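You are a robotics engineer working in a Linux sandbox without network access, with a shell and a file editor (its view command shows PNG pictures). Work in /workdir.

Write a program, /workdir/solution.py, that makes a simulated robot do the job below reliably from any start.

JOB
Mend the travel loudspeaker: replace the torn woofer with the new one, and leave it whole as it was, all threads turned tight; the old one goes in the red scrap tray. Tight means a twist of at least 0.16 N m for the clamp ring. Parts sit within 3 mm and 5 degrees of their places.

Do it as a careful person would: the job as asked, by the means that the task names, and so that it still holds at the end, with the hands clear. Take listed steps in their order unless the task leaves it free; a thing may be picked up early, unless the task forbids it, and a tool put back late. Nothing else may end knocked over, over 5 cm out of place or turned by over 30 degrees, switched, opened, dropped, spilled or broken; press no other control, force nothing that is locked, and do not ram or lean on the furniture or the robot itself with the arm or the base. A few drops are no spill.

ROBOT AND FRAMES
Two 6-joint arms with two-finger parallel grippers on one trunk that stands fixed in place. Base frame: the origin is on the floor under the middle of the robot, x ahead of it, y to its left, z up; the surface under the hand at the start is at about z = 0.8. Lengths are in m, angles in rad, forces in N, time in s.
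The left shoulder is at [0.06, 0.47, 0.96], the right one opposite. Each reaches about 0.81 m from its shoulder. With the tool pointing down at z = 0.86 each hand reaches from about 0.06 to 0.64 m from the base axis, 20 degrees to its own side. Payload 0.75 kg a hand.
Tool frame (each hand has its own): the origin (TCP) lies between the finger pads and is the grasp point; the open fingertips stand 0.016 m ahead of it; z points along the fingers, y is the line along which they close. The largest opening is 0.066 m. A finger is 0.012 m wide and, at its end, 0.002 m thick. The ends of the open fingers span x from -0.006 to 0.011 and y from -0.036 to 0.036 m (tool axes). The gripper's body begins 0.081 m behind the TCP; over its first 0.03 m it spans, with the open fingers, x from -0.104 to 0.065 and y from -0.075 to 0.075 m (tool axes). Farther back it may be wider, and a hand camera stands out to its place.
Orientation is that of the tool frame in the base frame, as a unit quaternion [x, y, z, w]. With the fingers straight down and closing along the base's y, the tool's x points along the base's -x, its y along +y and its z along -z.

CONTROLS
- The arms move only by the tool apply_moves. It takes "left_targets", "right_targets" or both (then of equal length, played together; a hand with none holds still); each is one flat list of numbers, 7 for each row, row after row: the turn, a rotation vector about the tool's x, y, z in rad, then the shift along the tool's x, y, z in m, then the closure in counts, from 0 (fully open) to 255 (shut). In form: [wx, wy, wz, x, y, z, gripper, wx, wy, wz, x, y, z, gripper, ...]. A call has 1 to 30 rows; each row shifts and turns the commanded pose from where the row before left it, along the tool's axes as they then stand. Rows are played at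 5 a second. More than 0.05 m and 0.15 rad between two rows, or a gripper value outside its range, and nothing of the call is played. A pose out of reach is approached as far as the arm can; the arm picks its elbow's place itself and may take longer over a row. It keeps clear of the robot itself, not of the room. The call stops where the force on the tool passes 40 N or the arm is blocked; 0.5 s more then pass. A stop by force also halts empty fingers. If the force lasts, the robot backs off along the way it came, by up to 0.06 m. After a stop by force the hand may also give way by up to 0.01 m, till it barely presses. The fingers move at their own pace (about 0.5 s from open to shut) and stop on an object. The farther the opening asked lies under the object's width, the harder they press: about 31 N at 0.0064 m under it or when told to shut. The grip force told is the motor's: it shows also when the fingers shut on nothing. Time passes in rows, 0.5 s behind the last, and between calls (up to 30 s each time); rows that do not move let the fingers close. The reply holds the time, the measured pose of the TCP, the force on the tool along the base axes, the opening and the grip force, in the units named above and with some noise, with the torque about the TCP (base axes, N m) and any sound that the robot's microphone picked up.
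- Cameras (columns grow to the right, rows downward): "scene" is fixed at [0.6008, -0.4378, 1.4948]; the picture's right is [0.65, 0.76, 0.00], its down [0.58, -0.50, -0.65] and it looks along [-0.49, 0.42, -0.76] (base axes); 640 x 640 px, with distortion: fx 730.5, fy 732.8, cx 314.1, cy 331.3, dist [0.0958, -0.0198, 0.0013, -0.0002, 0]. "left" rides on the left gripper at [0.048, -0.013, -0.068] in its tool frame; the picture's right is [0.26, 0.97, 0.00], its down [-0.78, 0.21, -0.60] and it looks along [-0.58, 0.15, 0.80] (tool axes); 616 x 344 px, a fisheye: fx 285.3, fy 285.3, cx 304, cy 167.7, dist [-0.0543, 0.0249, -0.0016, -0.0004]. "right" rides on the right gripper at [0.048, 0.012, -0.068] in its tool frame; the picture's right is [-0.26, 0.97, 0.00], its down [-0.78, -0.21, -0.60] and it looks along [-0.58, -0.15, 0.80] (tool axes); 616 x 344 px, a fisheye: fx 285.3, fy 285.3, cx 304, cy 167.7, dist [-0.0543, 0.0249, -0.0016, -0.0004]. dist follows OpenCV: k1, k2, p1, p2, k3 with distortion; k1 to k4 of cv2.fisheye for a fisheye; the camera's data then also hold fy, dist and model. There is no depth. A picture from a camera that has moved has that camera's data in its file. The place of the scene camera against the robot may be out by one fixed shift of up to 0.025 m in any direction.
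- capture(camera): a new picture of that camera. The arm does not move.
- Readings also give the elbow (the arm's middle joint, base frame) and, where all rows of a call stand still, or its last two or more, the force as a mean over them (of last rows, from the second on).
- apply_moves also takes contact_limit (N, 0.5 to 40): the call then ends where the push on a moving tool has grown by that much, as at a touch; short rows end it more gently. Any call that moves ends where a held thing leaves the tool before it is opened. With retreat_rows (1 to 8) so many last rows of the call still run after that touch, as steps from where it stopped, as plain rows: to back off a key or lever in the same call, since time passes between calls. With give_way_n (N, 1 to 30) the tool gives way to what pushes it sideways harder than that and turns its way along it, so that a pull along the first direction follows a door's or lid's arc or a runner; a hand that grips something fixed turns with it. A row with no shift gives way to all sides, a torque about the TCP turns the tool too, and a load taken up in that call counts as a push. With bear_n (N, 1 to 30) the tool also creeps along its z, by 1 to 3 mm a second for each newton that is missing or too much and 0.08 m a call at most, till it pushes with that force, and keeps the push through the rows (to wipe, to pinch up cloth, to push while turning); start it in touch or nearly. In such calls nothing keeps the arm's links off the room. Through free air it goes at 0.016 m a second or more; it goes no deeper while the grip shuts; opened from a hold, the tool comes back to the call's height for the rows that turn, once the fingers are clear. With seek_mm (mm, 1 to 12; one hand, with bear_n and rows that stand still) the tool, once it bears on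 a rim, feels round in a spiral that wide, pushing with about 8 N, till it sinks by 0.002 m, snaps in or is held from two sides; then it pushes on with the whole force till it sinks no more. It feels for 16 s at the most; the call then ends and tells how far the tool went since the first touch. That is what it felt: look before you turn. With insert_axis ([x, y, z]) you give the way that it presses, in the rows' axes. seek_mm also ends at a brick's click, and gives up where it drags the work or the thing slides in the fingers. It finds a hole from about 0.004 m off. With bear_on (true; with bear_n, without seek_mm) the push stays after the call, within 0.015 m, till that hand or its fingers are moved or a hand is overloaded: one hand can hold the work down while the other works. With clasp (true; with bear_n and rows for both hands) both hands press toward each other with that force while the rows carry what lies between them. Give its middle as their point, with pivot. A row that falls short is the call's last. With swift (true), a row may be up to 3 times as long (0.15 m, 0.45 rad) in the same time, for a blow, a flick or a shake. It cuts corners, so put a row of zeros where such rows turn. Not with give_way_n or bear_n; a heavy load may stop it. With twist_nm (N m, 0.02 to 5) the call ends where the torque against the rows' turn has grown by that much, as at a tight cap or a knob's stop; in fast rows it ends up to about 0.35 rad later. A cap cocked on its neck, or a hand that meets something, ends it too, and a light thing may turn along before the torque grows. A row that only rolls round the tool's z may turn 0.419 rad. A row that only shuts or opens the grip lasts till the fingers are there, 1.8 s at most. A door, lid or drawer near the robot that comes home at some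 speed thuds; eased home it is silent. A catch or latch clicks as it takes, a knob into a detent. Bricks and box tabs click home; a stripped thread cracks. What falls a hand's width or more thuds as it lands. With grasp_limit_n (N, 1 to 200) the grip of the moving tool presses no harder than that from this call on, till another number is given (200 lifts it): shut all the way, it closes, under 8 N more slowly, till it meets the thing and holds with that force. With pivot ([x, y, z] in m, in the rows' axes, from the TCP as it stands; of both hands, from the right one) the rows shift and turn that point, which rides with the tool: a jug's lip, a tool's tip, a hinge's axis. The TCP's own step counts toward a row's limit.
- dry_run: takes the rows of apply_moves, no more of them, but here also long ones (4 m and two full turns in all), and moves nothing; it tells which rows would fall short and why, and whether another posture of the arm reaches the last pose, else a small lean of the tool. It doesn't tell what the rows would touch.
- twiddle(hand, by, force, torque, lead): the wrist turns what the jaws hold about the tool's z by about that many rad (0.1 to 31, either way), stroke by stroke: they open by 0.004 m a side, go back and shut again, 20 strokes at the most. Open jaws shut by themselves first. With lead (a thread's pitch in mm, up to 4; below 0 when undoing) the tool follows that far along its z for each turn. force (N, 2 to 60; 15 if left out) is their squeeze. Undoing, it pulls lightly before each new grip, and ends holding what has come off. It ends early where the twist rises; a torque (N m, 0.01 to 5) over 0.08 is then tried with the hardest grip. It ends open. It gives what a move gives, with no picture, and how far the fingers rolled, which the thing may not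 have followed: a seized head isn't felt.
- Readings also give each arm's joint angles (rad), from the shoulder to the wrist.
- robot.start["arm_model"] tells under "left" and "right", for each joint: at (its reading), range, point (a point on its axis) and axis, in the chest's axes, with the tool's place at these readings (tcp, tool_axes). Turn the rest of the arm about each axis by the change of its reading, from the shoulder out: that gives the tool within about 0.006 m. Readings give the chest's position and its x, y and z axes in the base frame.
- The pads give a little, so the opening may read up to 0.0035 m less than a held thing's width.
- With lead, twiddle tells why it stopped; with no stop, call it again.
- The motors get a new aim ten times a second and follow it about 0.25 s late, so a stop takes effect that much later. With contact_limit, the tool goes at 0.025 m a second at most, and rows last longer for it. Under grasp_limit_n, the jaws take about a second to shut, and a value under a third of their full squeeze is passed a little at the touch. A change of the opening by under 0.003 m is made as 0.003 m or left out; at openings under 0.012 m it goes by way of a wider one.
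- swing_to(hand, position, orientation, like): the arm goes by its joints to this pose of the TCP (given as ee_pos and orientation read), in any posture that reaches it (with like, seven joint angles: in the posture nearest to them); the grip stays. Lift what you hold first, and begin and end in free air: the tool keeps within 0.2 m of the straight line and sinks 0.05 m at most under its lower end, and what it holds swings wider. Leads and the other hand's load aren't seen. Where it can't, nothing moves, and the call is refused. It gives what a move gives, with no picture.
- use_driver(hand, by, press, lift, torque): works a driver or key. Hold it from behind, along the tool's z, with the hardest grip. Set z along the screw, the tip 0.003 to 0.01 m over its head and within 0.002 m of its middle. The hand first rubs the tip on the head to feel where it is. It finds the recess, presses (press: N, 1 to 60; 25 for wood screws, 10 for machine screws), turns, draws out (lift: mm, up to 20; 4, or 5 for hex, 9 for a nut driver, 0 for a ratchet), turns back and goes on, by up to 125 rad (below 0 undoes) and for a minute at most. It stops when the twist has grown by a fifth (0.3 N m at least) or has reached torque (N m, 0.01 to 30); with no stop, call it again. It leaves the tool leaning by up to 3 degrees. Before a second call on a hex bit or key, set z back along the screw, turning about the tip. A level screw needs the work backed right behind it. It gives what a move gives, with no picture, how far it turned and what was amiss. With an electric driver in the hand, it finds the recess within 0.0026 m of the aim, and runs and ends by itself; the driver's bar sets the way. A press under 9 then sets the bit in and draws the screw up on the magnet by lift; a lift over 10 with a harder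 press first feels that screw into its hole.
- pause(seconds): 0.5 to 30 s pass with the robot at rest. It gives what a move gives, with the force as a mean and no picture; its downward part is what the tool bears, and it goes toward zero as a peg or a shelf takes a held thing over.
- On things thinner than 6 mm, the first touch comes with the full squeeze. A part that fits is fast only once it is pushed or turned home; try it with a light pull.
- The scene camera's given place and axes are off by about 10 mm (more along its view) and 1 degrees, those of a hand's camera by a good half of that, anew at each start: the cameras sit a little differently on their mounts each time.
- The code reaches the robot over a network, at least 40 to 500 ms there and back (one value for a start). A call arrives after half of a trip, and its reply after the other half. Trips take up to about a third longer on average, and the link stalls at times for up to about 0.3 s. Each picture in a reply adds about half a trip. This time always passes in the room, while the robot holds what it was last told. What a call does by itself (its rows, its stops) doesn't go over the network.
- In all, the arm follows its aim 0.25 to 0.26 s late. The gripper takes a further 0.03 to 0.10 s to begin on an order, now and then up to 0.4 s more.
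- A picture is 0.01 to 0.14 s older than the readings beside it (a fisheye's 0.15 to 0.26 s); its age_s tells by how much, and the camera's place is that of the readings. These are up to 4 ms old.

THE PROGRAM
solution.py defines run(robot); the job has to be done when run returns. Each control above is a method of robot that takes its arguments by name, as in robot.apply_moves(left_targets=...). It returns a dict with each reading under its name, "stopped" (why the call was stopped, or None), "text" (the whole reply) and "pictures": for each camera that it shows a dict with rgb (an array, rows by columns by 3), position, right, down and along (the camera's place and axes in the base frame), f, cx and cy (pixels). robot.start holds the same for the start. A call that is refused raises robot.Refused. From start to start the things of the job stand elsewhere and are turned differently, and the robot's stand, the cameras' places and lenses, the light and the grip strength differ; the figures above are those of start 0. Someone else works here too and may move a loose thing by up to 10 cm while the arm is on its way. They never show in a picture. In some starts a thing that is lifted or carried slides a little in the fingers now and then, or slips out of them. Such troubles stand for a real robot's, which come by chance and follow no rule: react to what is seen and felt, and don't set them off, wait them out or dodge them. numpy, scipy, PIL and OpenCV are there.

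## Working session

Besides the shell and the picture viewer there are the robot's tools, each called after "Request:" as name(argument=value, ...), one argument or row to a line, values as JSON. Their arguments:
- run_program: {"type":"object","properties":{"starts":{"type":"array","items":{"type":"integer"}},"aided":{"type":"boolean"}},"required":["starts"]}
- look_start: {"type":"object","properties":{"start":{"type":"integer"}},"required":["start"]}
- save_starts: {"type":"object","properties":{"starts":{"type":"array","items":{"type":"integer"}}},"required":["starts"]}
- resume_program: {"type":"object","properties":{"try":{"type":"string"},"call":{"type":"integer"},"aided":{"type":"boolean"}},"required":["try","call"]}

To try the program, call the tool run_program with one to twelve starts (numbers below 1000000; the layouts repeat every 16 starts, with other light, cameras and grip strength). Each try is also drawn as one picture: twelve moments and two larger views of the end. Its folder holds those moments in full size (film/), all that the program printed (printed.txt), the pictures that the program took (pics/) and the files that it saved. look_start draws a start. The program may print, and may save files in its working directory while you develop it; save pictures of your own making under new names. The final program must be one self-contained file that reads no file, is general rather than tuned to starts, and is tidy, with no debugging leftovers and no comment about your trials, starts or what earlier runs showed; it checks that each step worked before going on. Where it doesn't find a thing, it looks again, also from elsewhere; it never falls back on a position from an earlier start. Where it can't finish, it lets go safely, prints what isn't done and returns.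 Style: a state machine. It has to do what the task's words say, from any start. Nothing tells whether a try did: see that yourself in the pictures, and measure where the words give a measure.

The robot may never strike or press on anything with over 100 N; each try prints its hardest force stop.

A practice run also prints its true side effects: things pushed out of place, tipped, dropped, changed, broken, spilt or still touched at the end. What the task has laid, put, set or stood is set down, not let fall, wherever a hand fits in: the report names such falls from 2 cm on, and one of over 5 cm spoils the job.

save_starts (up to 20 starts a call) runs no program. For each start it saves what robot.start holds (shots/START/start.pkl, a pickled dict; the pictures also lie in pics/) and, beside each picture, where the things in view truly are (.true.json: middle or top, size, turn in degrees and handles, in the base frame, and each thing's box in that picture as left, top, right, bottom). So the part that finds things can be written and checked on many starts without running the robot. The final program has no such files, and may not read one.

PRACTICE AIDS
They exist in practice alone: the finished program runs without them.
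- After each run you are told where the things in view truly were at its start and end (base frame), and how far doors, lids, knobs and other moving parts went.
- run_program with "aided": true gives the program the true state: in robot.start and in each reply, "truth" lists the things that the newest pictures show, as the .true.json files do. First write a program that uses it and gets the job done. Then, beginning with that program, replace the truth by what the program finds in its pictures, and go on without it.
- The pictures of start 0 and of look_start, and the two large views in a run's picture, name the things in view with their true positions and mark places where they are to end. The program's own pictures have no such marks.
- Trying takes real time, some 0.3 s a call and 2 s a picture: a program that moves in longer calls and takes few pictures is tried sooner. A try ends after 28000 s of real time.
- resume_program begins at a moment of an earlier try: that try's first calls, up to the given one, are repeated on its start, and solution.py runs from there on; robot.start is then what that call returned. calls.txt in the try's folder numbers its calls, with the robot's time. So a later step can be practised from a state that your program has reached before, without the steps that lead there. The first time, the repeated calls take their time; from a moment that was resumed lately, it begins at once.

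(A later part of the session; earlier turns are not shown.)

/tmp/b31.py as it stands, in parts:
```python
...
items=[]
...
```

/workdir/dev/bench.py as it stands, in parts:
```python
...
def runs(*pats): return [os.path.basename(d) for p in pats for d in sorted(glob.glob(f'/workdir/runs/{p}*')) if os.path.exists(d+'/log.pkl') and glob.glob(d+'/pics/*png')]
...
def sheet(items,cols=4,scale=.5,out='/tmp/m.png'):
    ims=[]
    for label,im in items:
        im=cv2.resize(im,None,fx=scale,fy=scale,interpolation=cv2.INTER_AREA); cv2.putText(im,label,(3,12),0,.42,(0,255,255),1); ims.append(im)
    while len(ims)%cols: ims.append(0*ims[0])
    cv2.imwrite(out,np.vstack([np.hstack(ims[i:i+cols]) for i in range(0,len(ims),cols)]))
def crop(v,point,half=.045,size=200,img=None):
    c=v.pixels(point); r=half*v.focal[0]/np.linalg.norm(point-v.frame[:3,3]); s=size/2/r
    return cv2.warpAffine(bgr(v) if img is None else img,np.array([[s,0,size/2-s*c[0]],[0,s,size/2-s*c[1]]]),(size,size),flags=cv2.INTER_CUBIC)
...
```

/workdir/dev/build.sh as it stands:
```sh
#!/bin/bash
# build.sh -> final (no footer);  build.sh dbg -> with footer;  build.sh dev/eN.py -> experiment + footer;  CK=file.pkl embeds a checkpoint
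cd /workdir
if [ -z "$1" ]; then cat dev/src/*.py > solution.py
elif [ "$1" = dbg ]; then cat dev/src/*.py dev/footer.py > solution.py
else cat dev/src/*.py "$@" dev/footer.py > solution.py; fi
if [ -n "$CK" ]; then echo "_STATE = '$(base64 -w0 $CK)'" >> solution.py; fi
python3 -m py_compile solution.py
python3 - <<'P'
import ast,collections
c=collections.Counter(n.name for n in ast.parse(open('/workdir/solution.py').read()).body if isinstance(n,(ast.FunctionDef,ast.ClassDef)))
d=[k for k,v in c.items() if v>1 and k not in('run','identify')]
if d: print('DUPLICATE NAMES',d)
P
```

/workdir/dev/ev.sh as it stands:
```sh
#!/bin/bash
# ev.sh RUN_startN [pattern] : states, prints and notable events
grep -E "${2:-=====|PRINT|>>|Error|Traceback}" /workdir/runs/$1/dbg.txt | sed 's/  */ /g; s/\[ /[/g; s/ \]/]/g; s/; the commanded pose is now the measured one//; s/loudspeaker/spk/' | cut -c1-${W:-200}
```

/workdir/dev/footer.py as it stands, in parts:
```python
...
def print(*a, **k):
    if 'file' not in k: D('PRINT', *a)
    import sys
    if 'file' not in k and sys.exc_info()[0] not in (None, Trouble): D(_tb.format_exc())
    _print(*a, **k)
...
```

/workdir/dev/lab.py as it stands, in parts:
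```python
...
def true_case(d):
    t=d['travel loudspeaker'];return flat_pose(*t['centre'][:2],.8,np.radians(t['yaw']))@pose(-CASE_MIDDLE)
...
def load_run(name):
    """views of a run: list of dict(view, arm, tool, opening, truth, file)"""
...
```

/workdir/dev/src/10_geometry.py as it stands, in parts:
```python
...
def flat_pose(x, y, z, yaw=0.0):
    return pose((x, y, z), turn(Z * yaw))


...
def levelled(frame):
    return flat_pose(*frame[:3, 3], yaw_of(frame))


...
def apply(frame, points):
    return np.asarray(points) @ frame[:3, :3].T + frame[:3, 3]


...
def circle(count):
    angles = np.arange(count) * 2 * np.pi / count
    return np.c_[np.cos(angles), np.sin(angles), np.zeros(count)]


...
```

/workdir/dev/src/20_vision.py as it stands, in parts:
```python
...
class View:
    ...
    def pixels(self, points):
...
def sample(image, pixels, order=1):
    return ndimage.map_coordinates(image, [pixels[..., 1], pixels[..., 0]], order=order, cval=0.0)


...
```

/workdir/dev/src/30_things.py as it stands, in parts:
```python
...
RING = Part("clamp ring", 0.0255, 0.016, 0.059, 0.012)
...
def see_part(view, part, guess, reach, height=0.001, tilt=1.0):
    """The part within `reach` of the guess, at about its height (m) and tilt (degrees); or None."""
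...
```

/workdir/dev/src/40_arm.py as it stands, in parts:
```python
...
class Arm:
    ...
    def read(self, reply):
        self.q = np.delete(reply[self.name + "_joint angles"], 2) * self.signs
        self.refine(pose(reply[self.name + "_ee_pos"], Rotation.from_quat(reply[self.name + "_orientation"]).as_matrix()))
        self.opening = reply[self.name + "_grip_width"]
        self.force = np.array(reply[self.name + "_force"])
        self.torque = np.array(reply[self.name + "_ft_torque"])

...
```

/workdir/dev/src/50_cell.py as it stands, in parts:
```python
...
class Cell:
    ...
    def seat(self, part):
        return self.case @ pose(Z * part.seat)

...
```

```bash
cd /workdir; cat dev/src/20_vision.py | sed -n 1,140p; cat dev/footer.py; cat dev/bench.py | head -80; ls runs | tail -30; ls runs/076_start6 | head; ls runs/076_start6/pics | wc -l
```

```text
# ---------------------------------------------------------------- pictures

class View:
    """One picture, with the pose of its camera."""

    def __init__(self, picture, frame=None):
        self.rgb = np.asarray(picture["rgb"], np.float32)
        self.focal = np.array([picture["f"], picture.get("fy", picture["f"])])
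        self.centre = np.array([picture["cx"], picture["cy"]])
        self.dist = np.array(picture.get("dist", np.zeros(5)), float)
        self.fisheye = picture.get("model") == "fisheye"
        if frame is None:
            u, _, v = np.linalg.svd(np.array([picture["right"], picture["down"], picture["along"]]).T)
            frame = pose(picture["position"], u @ v)
        self.frame = frame
        self.clear = np.ones(self.rgb.shape[:2], np.float32)    # 0 where the camera's own hand is in the way

    def pixels(self, points):
        local = (points - self.frame[:3, 3]) @ self.frame[:3, :3]
        k, flat = self.dist, local[..., :2]
        if self.fisheye:
            radius = np.hypot(flat[..., 0], flat[..., 1]) + 1e-12
            angle = np.minimum(np.arctan2(radius, local[..., 2]), 1.6)
            a2 = angle * angle
            plane = flat * (angle * (1 + a2 * (k[0] + a2 * (k[1] + a2 * (k[2] + a2 * k[3])))) / radius)[..., None]
        else:
            a, b = np.moveaxis(np.clip(flat / np.maximum(local[..., 2:], 1e-3), -1, 1), -1, 0)
            r2 = a * a + b * b
            scale = 1 + r2 * (k[0] + r2 * (k[1] + r2 * k[4]))
            plane = np.stack([a * scale + 2 * k[2] * a * b + k[3] * (r2 + 2 * a * a),
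                              b * scale + k[2] * (r2 + 2 * b * b) + 2 * k[3] * a * b], -1)
        return plane * self.focal + self.centre

    def rays(self, pixels):
        plane = (np.asarray(pixels, float) - self.centre) / self.focal
        bent = np.linalg.norm(plane, axis=-1, keepdims=True) + 1e-12
        true, k = bent, self.dist
        for _ in range(8):
            t2 = true * true
            tail = k[2] + t2 * k[3] if self.fisheye else k[4]
            true = bent / (1 + t2 * (k[0] + t2 * (k[1] + t2 * tail)))
        angle = true if self.fisheye else np.arctan(true)
        return np.concatenate([plane / bent * np.sin(angle), np.cos(angle)], -1) @ self.frame[:3, :3].T

    def on_level(self, pixels, height):
        """Where the pixels' rays meet the level plane at that height."""
        rays = self.rays(pixels)
        return self.frame[:3, 3] + rays * (height - self.frame[2, 3]) / np.minimum(rays[..., 2:], -1e-3)

    def shows(self, pixels, margin=3):
        rows, columns = self.rgb.shape[:2]
        u, v = pixels[..., 0], pixels[..., 1]
        inside = (u > margin) & (v > margin) & (u < columns - 1 - margin) & (v < rows - 1 - margin)
        return inside & (np.hypot(u - self.centre[0], v - self.centre[1]) < 295) if self.fisheye else inside

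    @cached_property
    def colour(self):
        """The picture with its colour cast taken out, scaled so that the bench top is about 1."""
        pixels = self.rgb[::3, ::3].reshape(-1, 3)
        pale = pixels[np.ptp(pixels, axis=1) < 0.25 * pixels.max(1)]
        level = np.percentile(pale.mean(1), 88)
        unclipped = pale[(pale.mean(1) > 0.7 * level) & (pale.max(1) < 250)]
        cast = np.median(unclipped / unclipped.mean(1, keepdims=True), axis=0) if len(unclipped) > 50 else 1.0
        return (self.rgb / (cast * max(level, 110.0))).astype(np.float32)

    @cached_property
    def grey(self):
        return self.colour.mean(2)

    @cached_property
    def smooth(self):
        return np.moveaxis(cv2.GaussianBlur(self.colour, (0, 0), 0.9), -1, 0)

    @cached_property
    def teal(self):
        r, g, b = self.smooth
        top = np.maximum(g, b) + 0.05
        return ramp((np.minimum(g, b) - r) / top, 0.12, 0.24) * ramp((b - g) / top, 0.3, 0.2)

    @cached_property
    def pale(self):
        return (1 - self.teal) * ramp(self.smooth[0], 0.2, 0.4)

    def warm(self, low, high):
        """Where the hue lies between low and high, on a scale from red (0) to yellow (1)."""
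        r, g, b = self.smooth
        hue = (g - b) / np.maximum(r - b, 0.02)
        return ramp((r - b) / (r + 0.06), 0.2, 0.36) * ramp(hue, low - 0.05, low + 0.05) * ramp(hue, high + 0.05, high - 0.05)

    @cached_property
    def red(self):
        return self.warm(-0.3, 0.2)

    @cached_property
    def orange(self):
        return self.warm(0.25, 0.69)

    @cached_property
    def yellow(self):
        return self.warm(0.66, 1.1)

    @cached_property
    def saturation(self):
        return np.ptp(self.smooth, axis=0) / (self.smooth.max(0) + 0.08)

    @cached_property
    def neutral(self):
        return ramp(self.saturation, 0.26, 0.16)

    @cached_property
    def dull(self):
        return ramp(self.smooth.max(0), 0.7, 0.5)

    @cached_property
    def dark(self):
        return self.neutral * ramp(self.smooth.mean(0), 0.55, 0.35)

    @cached_property
    def warmth(self):
        return self.colour[..., 0] - self.colour[..., 2]


def ramp(value, zero, one):
    return np.clip((value - zero) / (one - zero), 0, 1)


def sample(image, pixels, order=1):
    return ndimage.map_coordinates(image, [pixels[..., 1], pixels[..., 0]], order=order, cval=0.0)


def grid(*axes):
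    return np.stack(np.meshgrid(*axes, indexing="ij"), -1).reshape(-1, len(axes))


def span(half, step):
    count = int(np.ceil(half / step - 1e-9))
    return np.arange(-count, count + 1) * step



# ---- development logging only
import pickle as _pickle, time as _time, traceback as _tb
np.set_printoptions(precision=1, suppress=True, linewidth=220)
_U = np.array([1e3, 1e3, 1e3, 57.3, 57.3, 57.3])
_dbg = open('dbg.txt', 'w'); _LOG = []; _NOW = {'truth': {}, 'n': 0, 'pic': 0, 't': 0}
def D(*a): print(f"[{_NOW['n']} p{_NOW['pic']} t{_NOW['t']:.0f}]", *a, file=_dbg, flush=True)
def TR():
    T = _NOW['truth']
    return ' | '.join(f"{n.split()[-1 if n[0] in 'trc' and 'woofer' not in n else 0]} {np.round(np.array(T[n]['centre']) * 1e3).astype(int)} y{T[n]['yaw']:.0f} t{T[n]['tilt']}" for n in ('travel loudspeaker', 'round grille', 'clamp ring', 'torn woofer', 'new woofer') if n in T)
class _Proxy:
    def __init__(s, r): s.r = r; s.start = r.start; s.Refused = r.Refused; s.note(r.start)
    def note(s, rep):
        if rep.get('truth'): _NOW['truth'] = {t['name']: t for t in rep['truth'] if 'centre' in t}
    def __getattr__(s, m):
        def call(**k):
            rep = getattr(s.r, m)(**k); _NOW['n'] += 1; s.note(rep); _NOW['t'] = rep.get('t', _NOW['t'])
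            if m == 'capture': _NOW['pic'] += 1
            small = {a: b for a, b in rep.items() if a != 'pictures'}
            small['pictures'] = {c: {a: b for a, b in p.items() if a != 'rgb'} for c, p in rep.get('pictures', {}).items()}
            _LOG.append((m, k, small))
            odd = [l for l in rep['text'].split('\n') if not l.startswith(('left_', 'right_', 'chest', 't:', 'taken')) and 'joints allow' not in l]
            odd = [l for l in odd if not l.startswith('stops so far')]
            if odd: D('  >>', m, odd)
            return rep
        return call
_VIEWS = []
_look = Arm.look
def _look2(s):
    v = _look(s); _VIEWS.append((_NOW['pic'], s.name, v.frame, s.tool(), s.opening, _NOW['truth'])); return v
Arm.look = _look2
_learn = Cell.learn
def _learn2(s, arm, seen):
    m = gap(seen.frame, s.case); r = _learn(s, arm, seen)
    D('learn', arm.name, seen.support, round(seen.share, 2), 'miss', m * _U, 'rest', gap(r, s.case) * _U, 'case', s.case[:2, 3] * 1e3, round(np.degrees(yaw_of(s.case)), 1), 'err', np.degrees(arm.error[:6]), arm.error[6:] * 1e3); return r
Cell.learn = _learn2
_settle = Arm.settle
def _settle2(s, tool, *a, **k):
    n = _NOW['n']
    try: _settle(s, tool, *a, **k)
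    finally: D('settle', s.name, _NOW['n'] - n, gap(s.tool(), tool) * _U)
Arm.settle = _settle2
class _P(_pickle.Pickler):
    def persistent_id(s, o):
        if isinstance(o, _Proxy): return 'robot'
        if isinstance(o, type) and globals().get(o.__name__) is o and o.__module__ == __name__: return o.__name__
class _UP(_pickle.Unpickler):
    def persistent_load(s, k): return s.robot if k == 'robot' else globals()[k]
def CK(obj, name):
    with open(f"ck_{_NOW['n']:04d}_{name}.pkl", 'wb') as f: _P(f).dump((obj, dict(_NOW)))
def LOAD(robot):
    import base64, io
    u = _UP(io.BytesIO(base64.b64decode(_STATE))); u.robot = robot; obj, now = u.load(); _NOW.update(now); _NOW['pic'] = 0
    P = {p.name: p for p in (GRILLE, RING, TORN, NEW, TRAY, SPEAKER, NECK)}; c = obj.cell
    c.where, c.frames = ({P[k.name]: v for k, v in d.items()} for d in (c.where, c.frames))
    c.handled, obj.seated, obj.fastened = ({P[k.name] for k in d} for d in (c.handled, obj.seated, obj.fastened))
    for h in obj.hands: h.part = h.part and P[h.part.name]; h.__dict__.setdefault('askew', False)
    return obj
_step = Repair.step
def _step2(s, state):
    CK(s, state.name); D('=====', state.name, TR()); return _step(s, state)
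Repair.step = _step2
_print = print
def print(*a, **k):
    if 'file' not in k: D('PRINT', *a)
    import sys
    if 'file' not in k and sys.exc_info()[0] not in (None, Trouble): D(_tb.format_exc())
    _print(*a, **k)
_push = Arm.push
def _push2(s, force, *a, **k):
    h = s.heard; _push(s, force, *a, **k)
    if abs(force[2]) > 10.5 or force[2] > 0: D('push', s.name, force[2], 'F', s.force, 'z', round(s.tool()[2, 3] * 1e3, 1))
Arm.push = _push2
_screw = Arm.screw
def _screw2(s, c, angle, *a, **k):
    r = _screw(s, c, angle, *a, **k); D('screw', round(angle, 2), 'Tz', s.torque[2], 'F', s.force[2], 'z', round(s.tool()[2, 3] * 1e3, 1), 'w', s.opening); return r
Arm.screw = _screw2
_fric = Arm.roll_friction
def _fric2(s):
    r = _fric(s); D('friction', r); return r
Arm.roll_friction = _fric2
def _run(robot):
    if '_STATE' not in globals(): return Repair(robot).run()
    r = LOAD(robot)
    if 'experiment' in globals(): return experiment(r)
    for h in r.hands: h.relax = lambda h=h: h.__dict__.pop('relax')
    r.run()
def run(robot):
    try: _run(_Proxy(robot)); D('===== END', TR())
    except Exception: D(_tb.format_exc()); raise
    finally: _pickle.dump((_LOG, _VIEWS), open('log.pkl', 'wb'))

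_identify = identify
def identify(views, part, guess):
    f = _identify(views, part, guess); D('identify', part.name, len(views), guess[:3, 3] * 1e3, None if f is None else (middle_of(part, f) * 1e3, round(np.degrees(tilt_of(f)))), '|', [t for t in TR().split('|') if part.name.split()[-1 if part is RING else 0] in t]); return f
_judge = Repair.judge
def _judge2(s, part, miss):
    D('judge', part.name, miss[:3, 3] * 1e3, round(np.degrees(tilt_of(miss)), 1)); _judge(s, part, miss)
Repair.judge = _judge2
# bench.py : helpers to replay vision on all saved hand pictures
exec(open('/workdir/dev/lab.py').read())
NAMES={GRILLE:'round grille',RING:'clamp ring',TORN:'torn woofer',NEW:'new woofer',TRAY:'scrap tray'}
def runs(*pats): return [os.path.basename(d) for p in pats for d in sorted(glob.glob(f'/workdir/runs/{p}*')) if os.path.exists(d+'/log.pkl') and glob.glob(d+'/pics/*png')]
def true_top(T,part):
    t=T[NAMES[part]]; return flat_pose(*(np.array(t['centre'])+Z*part.height/2),np.radians(t['yaw']))
def sheet(items,cols=4,scale=.5,out='/tmp/m.png'):
    ims=[]
    for label,im in items:
        im=cv2.resize(im,None,fx=scale,fy=scale,interpolation=cv2.INTER_AREA); cv2.putText(im,label,(3,12),0,.42,(0,255,255),1); ims.append(im)
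    while len(ims)%cols: ims.append(0*ims[0])
    cv2.imwrite(out,np.vstack([np.hstack(ims[i:i+cols]) for i in range(0,len(ims),cols)]))
def crop(v,point,half=.045,size=200,img=None):
    c=v.pixels(point); r=half*v.focal[0]/np.linalg.norm(point-v.frame[:3,3]); s=size/2/r
    return cv2.warpAffine(bgr(v) if img is None else img,np.array([[s,0,size/2-s*c[0]],[0,s,size/2-s*c[1]]]),(size,size),flags=cv2.INTER_CUBIC)
def finger_cover(v,tool,opening,points):
    """share of the points that the fingers hide (rough)"""
    eye=v.frame[:3,3]; b=hand_balls(opening,np.zeros(3))[7:]; c=apply(tool,b[:,:3]); d=unit(points-eye)
    t=((c-eye)@d.T).T; dist=np.linalg.norm(eye+d[:,None]*t[...,None]-c,axis=2)
    return (dist<b[:,3]*.8).any(1).mean()
067_start17
067_start19
068_start18
068_start20
068_start21
068_start22
068_start23
068_start24
068_start25
068_start26
068_start27
068_start28
069_start22
070_start22
071_start22
072_start18
073_start14
074_start0
075_start1
075_start12
075_start2
075_start3
075_start5
075_start6
076_start1
076_start12
076_start2
076_start3
076_start5
076_start6
calls.txt
ck_0002_SEARCH.pkl
ck_0003_CALIBRATE.pkl
ck_0019_SEARCH.pkl
ck_0020_PULL_GRILLE.pkl
ck_0060_UNSCREW.pkl
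ck_0148_SCRAP.pkl
ck_0172_INSERT.pkl
ck_0178_SEARCH.pkl
ck_0180_INSERT.pkl
414
```

```bash
cd /workdir; dev/build.sh; cat dev/lab.py; cat dev/ed.py; cat dev/replay.py; W=160 dev/ev.sh 076_start6 | head -60
```

```text
# dev helpers for offline work: exec(open('dev/lab.py').read())
import pickle,glob,time,sys,json,os
for _f in sorted(glob.glob('/workdir/dev/src/*.py')): exec(compile(open(_f).read(),_f,'exec'))
sys.path.insert(0,'/workdir/dev')
from mont import mont
np.set_printoptions(precision=2,suppress=True,linewidth=200)
U=np.array([1e3,1e3,1e3,57.3,57.3,57.3])
def shot(s):
    st=pickle.load(open(f'/workdir/shots/{s}/start.pkl','rb'));d={}
    for c in ['scene','left','right']:
        for t in json.load(open(f'/workdir/shots/{s}/pics/000_{c}.true.json'))['things']: d.setdefault(t['name'],t)
    return st,d
def true_case(d):
    t=d['travel loudspeaker'];return flat_pose(*t['centre'][:2],.8,np.radians(t['yaw']))@pose(-CASE_MIDDLE)
def bgr(v): return np.ascontiguousarray(v.rgb[...,::-1].astype(np.uint8))
def load_run(name):
    """views of a run: list of dict(view, arm, tool, opening, truth, file)"""
    d=glob.glob(f'/workdir/runs/{name}*')[0]
    LOG,V=pickle.load(open(d+'/log.pkl','rb'))
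    caps=[(k['camera'],r['pictures'][k['camera']]) for m,k,r in LOG if m=='capture']
    files=sorted(glob.glob(d+'/pics/*.png'),key=lambda f:(int(os.path.basename(f).split('_')[0]),f))[-len(caps):]
    out=[]
    for pic,name,frame,tool,opening,truth in V:
        p=dict(caps[pic-1][1]);p['rgb']=cv2.imread(files[pic-1])[...,::-1]
        v=View(p,frame); mask_fingers(v,tool,opening)
        out.append(dict(view=v,arm=name,tool=tool,opening=opening,truth=truth,file=os.path.basename(files[pic-1])[:-4],pic=pic))
    return out
def rectify(v,frame,half=0.032,res=0.0001,img=None):
    a=span(half,res);g=grid(a,a);P=apply(frame,np.c_[g[:,1],-g[:,0],0*g[:,0]]);px=v.pixels(P).reshape(len(a),len(a),2).astype(np.float32)
    return cv2.remap(bgr(v) if img is None else img,px[...,0],px[...,1],cv2.INTER_CUBIC)
def plot(series, w=1500, h=230, out='/tmp/m.png'):
    """series: list of (title, [(x, y, bgr), ...])"""
    ims=[]
    for title,sets in series:
        im=np.full((h,w,3),255,np.uint8); xs=np.concatenate([s[0] for s in sets]); ys=np.concatenate([s[1] for s in sets])
        x0,x1=xs.min(),xs.max(); y0,y1=np.percentile(ys,[0.5,99.5]); y1+=1e-9
        fx=lambda x:(40+(np.asarray(x)-x0)/(x1-x0+1e-9)*(w-50)).astype(int); fy=lambda y:(h-15-(np.clip(y,y0,y1)-y0)/(y1-y0)*(h-25)).astype(int)
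        st=10**np.floor(np.log10((y1-y0)/2))
        for v in np.arange(np.ceil(y0/st),y1/st)*st: cv2.line(im,(40,int(fy(v))),(w,int(fy(v))),(220,220,220)); cv2.putText(im,f'{v:g}',(0,int(fy(v))+4),0,.4,(0,0,0))
        st=10**np.floor(np.log10((x1-x0)/3))
        for v in np.arange(np.ceil(x0/st),x1/st)*st: cv2.putText(im,f'{v:g}',(int(fx(v))-8,h-2),0,.35,(0,0,0))
        for x,y,c in sets:
            for a,b in zip(fx(x),fy(y)): cv2.circle(im,(int(a),int(b)),2,c,-1)
        cv2.putText(im,title,(45,12),0,.5,(0,0,0)); ims.append(im)
    cv2.imwrite(out,np.vstack(ims))
def sub(f, a, b):
    f='/workdir/dev/src/'+f if '/' not in f else f
    s=open(f).read(); assert s.count(a)==1, (f,s.count(a),a); open(f,'w').write(s.replace(a,b))
def between(f, a, b, new):
    """replace from marker a up to (not including) marker b"""
    f='/workdir/dev/src/'+f if '/' not in f else f
    s=open(f).read(); assert s.count(a)==1,(f,s.count(a),a); i=s.index(a); j=len(s) if b is None else s.index(b,i+1); open(f,'w').write(s[:i]+new+s[j:])
ARM,HANDS,REPAIR,CELL,THINGS,VISION,SPACE='40_arm.py','60_hands.py','70_repair.py','50_cell.py','30_things.py','20_vision.py','45_space.py'
# replay(run, ck): a Repair whose robot gives back the logged replies from that checkpoint on
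exec(open('/workdir/dev/bench.py').read())
exec(open('/workdir/dev/ck.py').read().split('\n',1)[1].replace("exec(open('/workdir/dev/lab.py').read())","").replace("exec(open('/workdir/dev/bench.py').read())",""))
class Done(BaseException): pass
class Tape:
    class Refused(Exception): pass
    def __init__(s,run,n):
        d=glob.glob(f'/workdir/runs/{run}*')[0]; s.LOG,_=pickle.load(open(d+'/log.pkl','rb'))
        first=int(open(d+'/dbg.txt').readline().split()[0][1:]); s.off=first if first>2 else 0; s.n=n; s.stop=10**9
        caps=[i for i,(m,k,r) in enumerate(s.LOG) if m=='capture']
        files=sorted(glob.glob(d+'/pics/*.png'),key=lambda f:(int(os.path.basename(f).split('_')[0]),f))[-len(caps):]
        s.files=dict(zip(caps,files)); s.truth={}
    def __getattr__(s,m):
        def call(**k):
            i=s.n-s.off
            if s.n>=s.stop or i>=len(s.LOG): raise Done
            mm,kk,r=s.LOG[i]; s.n+=1
            if mm!=m: print('diverged',s.n,m,mm); raise Done
            if m=='capture':
                r=dict(r); c=kk['camera']; r['pictures']={c:dict(r['pictures'][c],rgb=cv2.imread(s.files[i])[...,::-1])}
                s.truth={t['name']:t for t in r.get('truth') or [] if 'centre' in t}
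            return r
        return call
def replay(run,n,stop=10**9):
    r=loadck(f'{run}/ck_{n:04d}'); t=Tape(run,n); t.stop=stop
    r.robot=r.cell.robot=t
    for h in r.hands: h.robot=t
    return r,t
def go(r):
    try:
        while True: r.step(r.due()[0])
    except Done: pass
[2 p0 t2] ===== SEARCH spk [360 -162 824] y-75 t0 | grille [352 -132 852] y-75 t0 | ring [352 -132 851] y-75 t0 | torn [352 -132 843] y-75 t0 | new [262 -66 812
[3 p1 t2] ===== CALIBRATE spk [360 -162 824] y-75 t0 | grille [352 -132 852] y-75 t0 | ring [352 -132 851] y-75 t0 | torn [352 -132 843] y-75 t0 | new [262 -66 
[19 p7 t60] ===== SEARCH spk [360 -162 824] y-75 t0 | grille [352 -132 852] y-75 t0 | ring [352 -132 851] y-75 t0 | torn [352 -132 843] y-75 t0 | new [262 -66 8
[20 p8 t60] ===== PULL_GRILLE spk [360 -162 824] y-75 t0 | grille [352 -132 852] y-75 t0 | ring [352 -132 851] y-75 t0 | torn [352 -132 843] y-75 t0 | new [262 
[42 p11 t111] >> apply_moves ['heard: pop']
[60 p13 t142] ===== UNSCREW spk [360 -162 824] y-75 t0 | grille [394 -53 810] y-89 t0 | ring [352 -132 851] y-74 t0 | torn [352 -132 843] y-75 t0 | new [262 -66
[148 p25 t307] ===== SCRAP spk [360 -161 824] y-75 t0 | grille [394 -53 810] y-89 t0 | ring [274 -184 808] y-47 t0 | torn [352 -131 843] y-75 t0 | new [262 -66 
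[172 p30 t343] ===== INSERT spk [360 -161 824] y-74 t0 | grille [394 -53 810] y-89 t0 | ring [274 -184 808] y-47 t0 | torn [328 35 816] y-60 t0 | new [262 -66 8
[174 p31 t349] PRINT put the new woofer in: the new woofer is not where it was
[178 p31 t353] ===== SEARCH spk [360 -161 824] y-74 t0 | grille [394 -53 810] y-89 t0 | ring [274 -184 808] y-47 t0 | torn [328 35 816] y-60 t0 | new [226 -107 
[180 p32 t356] ===== INSERT spk [360 -161 824] y-74 t0 | grille [394 -53 810] y-89 t0 | ring [274 -184 808] y-47 t0 | torn [328 35 816] y-60 t0 | new [226 -107 
[214 p38 t404] ===== SEAT_RING spk [360 -161 824] y-74 t0 | grille [394 -53 810] y-89 t0 | ring [274 -184 808] y-47 t0 | torn [328 35 816] y-60 t0 | new [352 -1
[245 p44 t449] ===== UNSCREW spk [360 -161 824] y-74 t0 | grille [394 -53 810] y-89 t0 | ring [351 -132 856] y-92 t0 | torn [328 35 816] y-60 t0 | new [352 -131
[273 p50 t491] ===== SEAT_RING spk [360 -162 824] y-74 t0 | grille [394 -53 810] y-89 t0 | ring [274 -184 808] y-138 t0 | torn [328 35 816] y-60 t0 | new [352 -
[308 p57 t538] PRINT set the clamp ring on its thread: the clamp ring is not where it was
[312 p57 t542] ===== SEARCH spk [379 -151 824] y-82 t0 | grille [394 -53 810] y-89 t0 | ring [293 -66 808] y110 t0 | torn [328 35 816] y-60 t0 | new [435 -392 8
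[320 p61 t563] ===== SEAT_RING spk [379 -151 824] y-82 t0 | grille [394 -53 810] y-89 t0 | ring [293 -66 808] y110 t0 | torn [328 35 816] y-60 t0 | new [435 -39
[350 p67 t606] ===== UNSCREW spk [379 -151 824] y-82 t0 | grille [394 -53 810] y-89 t0 | ring [375 -120 856] y88 t0 | torn [328 35 816] y-60 t0 | new [435 -392 
[379 p73 t652] ===== SEAT_RING spk [378 -152 824] y-82 t0 | grille [394 -53 810] y-89 t0 | ring [286 -132 808] y-161 t0 | torn [328 35 816] y-60 t0 | new [435 -
[422 p79 t706] ===== UNSCREW spk [377 -151 824] y-84 t0 | grille [395 -50 810] y-87 t0 | ring [374 -121 856] y-154 t0 | torn [328 35 816] y-60 t0 | new [435 -39
[448 p85 t748] ===== SEAT_RING spk [376 -152 824] y-84 t0 | grille [395 -50 810] y-87 t0 | ring [286 -140 808] y139 t0 | torn [328 35 816] y-60 t0 | new [435 -3
[491 p92 t808] PRINT set the clamp ring on its thread: the clamp ring is not where it was
[495 p92 t813] ===== SEARCH spk [368 -153 824] y-85 t0 | grille [395 -50 810] y-87 t0 | ring [370 -120 854] y173 t9 | torn [328 35 816] y-60 t0 | new [435 -392 
[501 p95 t826] ===== STAND_UP spk [368 -153 824] y-85 t0 | grille [395 -50 810] y-87 t0 | ring [370 -120 854] y173 t9 | torn [328 35 816] y-60 t0 | new [435 -39
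[503 p96 t834] PRINT stand a fallen part on the bench: the clamp ring is not where it was
[507 p96 t839] ===== SEARCH spk [368 -153 824] y-85 t0 | grille [395 -50 810] y-87 t0 | ring [370 -120 854] y173 t9 | torn [328 35 816] y-60 t0 | new [435 -392 
[513 p99 t851] ===== STAND_UP spk [368 -153 824] y-85 t0 | grille [395 -50 810] y-87 t0 | ring [370 -120 854] y173 t9 | torn [328 35 816] y-60 t0 | new [435 -39
[536 p103 t897] ===== SEARCH spk [368 -153 824] y-85 t0 | grille [395 -50 810] y-87 t0 | ring [279 -139 808] y-124 t0 | torn [328 35 816] y-60 t0 | new [435 -39
[542 p106 t908] ===== SEAT_RING spk [368 -153 824] y-85 t0 | grille [395 -50 810] y-87 t0 | ring [279 -139 808] y-124 t0 | torn [328 35 816] y-60 t0 | new [435 
[572 p112 t952] ===== UNSCREW spk [368 -153 824] y-85 t0 | grille [395 -50 810] y-87 t0 | ring [366 -122 856] y-150 t0 | torn [328 35 816] y-60 t0 | new [435 -3
[599 p118 t994] ===== SEAT_RING spk [367 -155 824] y-85 t0 | grille [395 -50 810] y-87 t0 | ring [278 -140 808] y144 t0 | torn [328 35 816] y-60 t0 | new [435 -
[633 p124 t1037] ===== UNSCREW spk [367 -155 824] y-85 t0 | grille [395 -50 810] y-87 t0 | ring [364 -124 856] y118 t0 | torn [328 35 816] y-60 t0 | new [435 -3
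[660 p130 t1079] ===== SEAT_RING spk [366 -155 824] y-85 t0 | grille [395 -50 810] y-87 t0 | ring [273 -133 808] y53 t0 | torn [328 35 816] y-60 t0 | new [435 -
[702 p136 t1131] ===== UNSCREW spk [366 -155 824] y-85 t0 | grille [395 -50 810] y-87 t0 | ring [363 -124 856] y27 t0 | torn [328 35 816] y-60 t0 | new [435 -39
[728 p142 t1173] ===== SEAT_RING spk [365 -156 824] y-84 t0 | grille [395 -50 810] y-87 t0 | ring [272 -133 808] y-38 t0 | torn [328 35 816] y-60 t0 | new [435 
[773 p148 t1230] ===== UNSCREW spk [364 -154 824] y-83 t0 | grille [395 -50 810] y-87 t0 | ring [361 -123 856] y-61 t0 | torn [328 35 816] y-60 t0 | new [435 -3
[799 p154 t1271] ===== SEAT_RING spk [364 -155 824] y-83 t0 | grille [395 -50 810] y-87 t0 | ring [272 -136 808] y-128 t0 | torn [328 35 816] y-60 t0 | new [435
[839 p160 t1321] ===== UNSCREW spk [362 -154 824] y-82 t0 | grille [395 -50 810] y-87 t0 | ring [357 -123 856] y-176 t0 | torn [328 35 816] y-60 t0 | new [435 -
[865 p166 t1363] ===== SEAT_RING spk [362 -154 824] y-82 t0 | grille [395 -50 810] y-87 t0 | ring [272 -156 808] y116 t0 | torn [328 35 816] y-60 t0 | new [435 
[903 p172 t1410] ===== UNSCREW spk [362 -154 824] y-82 t0 | grille [395 -50 810] y-87 t0 | ring [358 -124 856] y63 t0 | torn [328 35 816] y-60 t0 | new [435 -39
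[929 p178 t1452] ===== SEAT_RING spk [362 -154 824] y-82 t0 | grille [395 -50 810] y-87 t0 | ring [271 -157 808] y-6 t0 | torn [328 35 816] y-60 t0 | new [435 -
[959 p184 t1490] ===== TIGHTEN spk [362 -154 824] y-82 t0 | grille [395 -50 810] y-87 t0 | ring [358 -124 856] y-59 t0 | torn [328 35 816] y-60 t0 | new [435 -3
[1028 p192 t1630] >> apply_moves ['stopped in row 16 (right hand): the torque grew by the amount asked']
[1055 p195 t1663] ===== FIT_GRILLE spk [361 -155 824] y-84 t0 | grille [395 -50 810] y-87 t0 | ring [357 -124 851] y-57 t0 | torn [328 35 816] y-60 t0 | new [43
[1096 p201 t1720] ===== PRESS_GRILLE spk [361 -155 824] y-84 t0 | grille [358 -124 854] y-84 t0 | ring [357 -124 851] y-57 t0 | torn [328 35 816] y-60 t0 | new 
[1107 p202 t1736] >> apply_moves ['heard: snap']
[1110 p203 t1740] ===== CHECK spk [361 -155 824] y-84 t0 | grille [357 -124 852] y-84 t0 | ring [357 -124 851] y-57 t0 | torn [328 35 816] y-60 t0 | new [435 -3
[1114 p204 t1757] PRINT The spk is mended.
[1114 p204 t1757] ===== END spk [361 -155 824] y-84 t0 | grille [357 -124 852] y-84 t0 | ring [357 -124 851] y-57 t0 | torn [328 35 816] y-60 t0 | new [435 -392
```

```bash
cd /workdir; cat > /tmp/cone.py <<'E'
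exec(open('/workdir/dev/bench.py').read())
import collections
def cone_share(view, seat):
    disc = np.concatenate([circle(16) * r for r in (0.004, 0.007, 0.010)])
    px = view.pixels(apply(seat, disc - Z*0.0015))
    clear = sample(view.clear, px)
    y = sample(view.yellow, px)
    return y.mean(), (y*clear).sum()/max(clear.sum(),1e-6), clear.mean()
res=collections.defaultdict(list); items=[]
for name in sys.argv[1:]:
  for run in runs(name):
    for d in load_run(run):
        T=d['truth']
        if not all(k in T for k in ('travel loudspeaker','clamp ring','new woofer','round grille')): continue
        case=true_case(T); ax=case[:3,3]
        ring=np.array(T['clamp ring']['centre']); new=np.array(T['new woofer']['centre']); gr=np.array(T['round grille']['centre'])
        if np.hypot(*(ring-ax)[:2])>0.003 or ring[2]>0.8565 or np.hypot(*(gr-ax)[:2])<0.05: continue
        if d['opening']<0.06: continue
        v=d['view']
        seen=see_part(v,RING,flat_pose(*ring[:2],ring[2]+0.008),0.012,0.003,3)
        if not seen: continue
        present=np.hypot(*(new-ax)[:2])<0.004
        top=levelled(seen.frame); seat=top.copy(); seat[2,3]+= (0.856-(ring[2]+0.008))
        s=cone_share(v,seat); dist=np.linalg.norm(v.frame[:3,3]-seat[:3,3])
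        res[present].append((round(s[0],2),round(s[1],2),round(s[2],2),round(dist,2),run,d['pic']))
        items.append((present,s[1],f"{run[4:]} {d['pic']} {s[1]:.2f}",crop(v,seat[:3,3],0.035,150)))
for k,v in res.items():
    v.sort(key=lambda x:x[1]); print(k,len(v)); 
    for x in (v[:8] if k else v[-8:]): print('  ',x)
it=sorted([i for i in items if i[0]],key=lambda i:i[1])[:16]+sorted([i for i in items if not i[0]],key=lambda i:-i[1])[:8]
sheet([(i[2],i[3]) for i in it],8,1.0)
E
timeout 550 python3 /tmp/cone.py 076_start6 068 067
```

```text
False 93
   (np.float32(0.0), np.float32(0.0), np.float32(1.0), np.float64(0.11), '067_start17', 13)
   (np.float32(0.0), np.float32(0.0), np.float32(1.0), np.float64(0.1), '067_start17', 15)
   (np.float32(0.0), np.float32(0.0), np.float32(1.0), np.float64(0.1), '067_start17', 17)
   (np.float32(0.0), np.float32(0.0), np.float32(1.0), np.float64(0.1), '067_start17', 19)
   (np.float32(0.0), np.float32(0.0), np.float32(1.0), np.float64(0.12), '067_start19', 13)
   (np.float32(0.0), np.float32(0.0), np.float32(1.0), np.float64(0.11), '067_start19', 15)
   (np.float32(0.0), np.float32(0.0), np.float32(1.0), np.float64(0.12), '067_start19', 17)
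   (np.float32(0.0), np.float32(0.0), np.float32(1.0), np.float64(0.12), '067_start19', 19)
True 126
   (np.float32(0.66), np.float32(0.66), np.float32(1.0), np.float64(0.11), '068_start20', 44)
   (np.float32(0.67), np.float32(0.67), np.float32(1.0), np.float64(0.11), '076_start6', 45)
   (np.float32(0.67), np.float32(0.67), np.float32(1.0), np.float64(0.11), '068_start23', 43)
   (np.float32(0.67), np.float32(0.67), np.float32(1.0), np.float64(0.11), '068_start24', 42)
   (np.float32(0.67), np.float32(0.67), np.float32(1.0), np.float64(0.1), '068_start28', 41)
   (np.float32(0.67), np.float32(0.67), np.float32(1.0), np.float64(0.1), '067_start0', 55)
   (np.float32(0.67), np.float32(0.67), np.float32(1.0), np.float64(0.11), '067_start14', 45)
   (np.float32(0.67), np.float32(0.67), np.float32(1.0), np.float64(0.1), '067_start17', 41)
```

View /tmp/m.png

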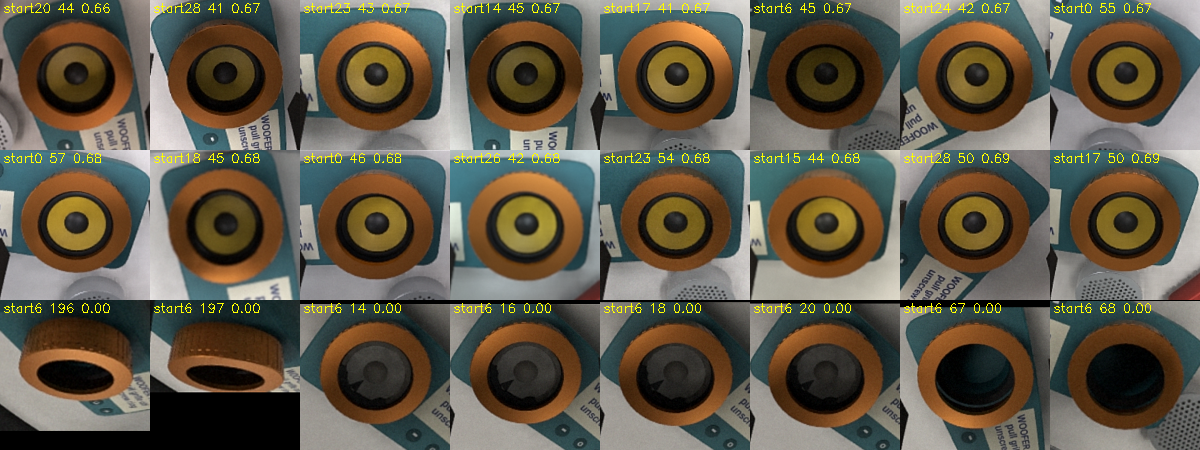

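```bash
cd /workdir; cat dev/e44.py; cat /tmp/drops3.py 2>/dev/null | head -50
```

```text
PATIENCE = 200
_RNG = np.random.default_rng(5); _COUNT = [0]
KINDS = 'ASLW'; CYCLES = 12
def state():
    T = _NOW['truth']; g = lambda n: np.r_[np.array(T[n]['centre']) * 1e3, T[n]['yaw'], T[n]['tilt']] if n in T else np.full(5, np.nan)
    return np.array([g('travel loudspeaker'), g('clamp ring'), g('new woofer')])
def wrap180(a): return (a + 180) % 360 - 180
def delta(a, b):
    d = b - a; spin = wrap180(d[2, 3] - d[0, 3]); moved = np.linalg.norm(d[0, :2])
    return f"case {moved:.0f} {wrap180(d[0, 3]):.0f} spin {spin:.0f} t{b[2, 4]:.0f} ring z{b[1, 2]:.0f} t{b[1, 4]:.0f}" + (' KICK' if abs(spin) > 3 or moved > 3 or b[2, 4] > 1 or not moved < 1e9 else '')
def seat_ring(self):
    global _RNG
    n = _COUNT[0]; _COUNT[0] += 1
    if n == 0: _RNG = np.random.default_rng(_NOW['n']); _COUNT.append(''.join(''.join(_RNG.permutation(list(KINDS))) for _ in range(20)))
    kind = _COUNT[1][n]
    targets = turns_of(self.cell.seat(RING))
    hand = self.fetch(RING, targets)
    seat = self.aim_at_case(hand, targets, THREAD_LENGTH + 0.02)
    a = _RNG.uniform(0, 6.3); aim = shifted(seat, np.array([np.cos(a), np.sin(a), 0]) * OFFSET)
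    s0 = state()
    hand.settle(hand.holding_at(aim, THREAD_LENGTH + 0.009), 0.0006, 0.0015)
    if kind != 'A': hand.play([hand.aim], rest=2, grasp_limit_n=2)
    if kind in 'LW': hand.settle(hand.holding_at(aim, THREAD_LENGTH + 0.0055), 0.0006, 0.001)
    s1 = state(); w = hand.opening
    if kind == 'W': hand.move(hand.holding_at(aim, THREAD_LENGTH - 0.001), 0.0015, rest=1)
    s2 = state()
    if kind != 'A': hand.set_opening(hand.opening + 0.004, 2)
    hand.set_opening(WIDEST)
    hand.part, self.cell.where[RING] = None, Place.CASE
    hand.rise(0.008)
    D('CYCLE', n, kind, f'w{w * 1e3:.1f} off', (s1[1] - s1[2])[:2], f'h{s1[1, 2] - 855.6:.0f} low {s2[1, 2]:.0f} t{s2[1, 4]:.0f} |', 'pre KICK |' if 'KICK' in delta(s0, s1) else '', delta(s1, state()))
    self.cell.case_may_have_moved(0.003)
    self.check_seat(hand, RING)
    if n + 1 < CYCLES:
        self.seated.discard(RING); self.threaded = 0.0
Repair.seat_ring = seat_ring
OFFSET = 0.0008
import pickle,glob,re,numpy as np,os,sys
from scipy.spatial.transform import Rotation as R
np.set_printoptions(precision=1,suppress=True,linewidth=220,floatmode='fixed')
def T(r): return {t['name']:t for t in r.get('truth') or [] if 'centre' in t}
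c=lambda t,n:np.array(t[n]['centre'])*1e3
N=('clamp ring','new woofer','travel loudspeaker'); rows=[]
for d in sorted(sum([glob.glob('/workdir/runs/'+p) for p in sys.argv[1:]],[])):
    if not os.path.exists(d+'/log.pkl'): continue
    LOG=pickle.load(open(d+'/log.pkl','rb'))[0]
    for i,(m,k,r) in enumerate(LOG):
        if m!='apply_moves' or i<12 or i+1>=len(LOG): continue
        arm='left' if 'left_targets' in k else 'right'; p=LOG[i-1][2]
        if arm+'_grip_width' not in p or not (48<p[arm+'_grip_width']*1e3<51.5 and r[arm+'_grip_width']>0.052): continue
        t0,t1=T(p),T(LOG[i+1][2])
        if not all(x in t0 and x in t1 for x in N): continue
        if not(859<c(t0,N[0])[2]<868) or np.linalg.norm((c(t0,N[0])-c(t0,N[1]))[:2])>6 or t0[N[0]]['tilt']>2: continue
        y=np.radians(t0[N[2]]['yaw']); ax=c(t0,N[2])[:2]-31*np.array([np.cos(y),np.sin(y)])
        spin=abs((t1[N[1]]['yaw']-t0[N[1]]['yaw']+180)%360-180); moved=np.linalg.norm(c(t1,N[2])-c(t0,N[2]))
        axis=ax if moved>0 else (ax+c(t1,N[0])[:2])/2
        p1=np.array(p[arm+'_ee_pos'])*1e3
        ring=np.mean([c(T(rr),N[0])+p1-np.array(rr[arm+'_ee_pos'])*1e3 for _,_,rr in LOG[i-8:i] if arm+'_ee_pos' in rr and N[0] in T(rr)],axis=0)
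        mv=(np.array(r[arm+'_ee_pos'])*1e3-p1)[:2]; M=R.from_quat(r[arm+'_orientation']).as_matrix(); x=M[:2,0]/np.linalg.norm(M[:2,0]); B=np.array([x,[x[1],-x[0]]])
        e=ring[:2]-axis; ew=ring[:2]-c(t0,N[1])[:2]
        rows.append((np.linalg.norm(e),np.linalg.norm(e+mv),np.linalg.norm(ew),np.linalg.norm(c(t0,N[1])[:2]-axis),spin,moved,p[arm+'_grip_width']*1e3,k.get('grasp_limit_n',200),ring[2]-855.6,*(B@e),np.linalg.norm(mv)))
A=np.array(rows); kick=(A[:,4]>=3)|(A[:,5]>2.5); print(len(A),kick.sum())
for col,name,edges in((0,'ring-axis',[0,.4,.7,1,1.4,9]),(1,'ring-axis+hand move',[0,.4,.7,1,1.4,9]),(2,'ring-woofer',[0,.6,1,1.4,1.8,9]),(3,'woofer-axis',[0,.5,.8,1.1,9]),(6,'width',[48,49.45,49.8,50.2,50.6,52]),(7,'limit',[0,5,300]),(8,'h',[3,7,8.7,9.5,13])):
    print(name,[f'{a}-{b}: {kick[(A[:,col]>=a)&(A[:,col]<b)].sum()}/{((A[:,col]>=a)&(A[:,col]<b)).sum()}' for a,b in zip(edges,edges[1:])])
print('hand move: abrupt',A[A[:,7]>5,11].mean(),'soft',A[A[:,7]<5,11].mean())
print(A[kick])
```

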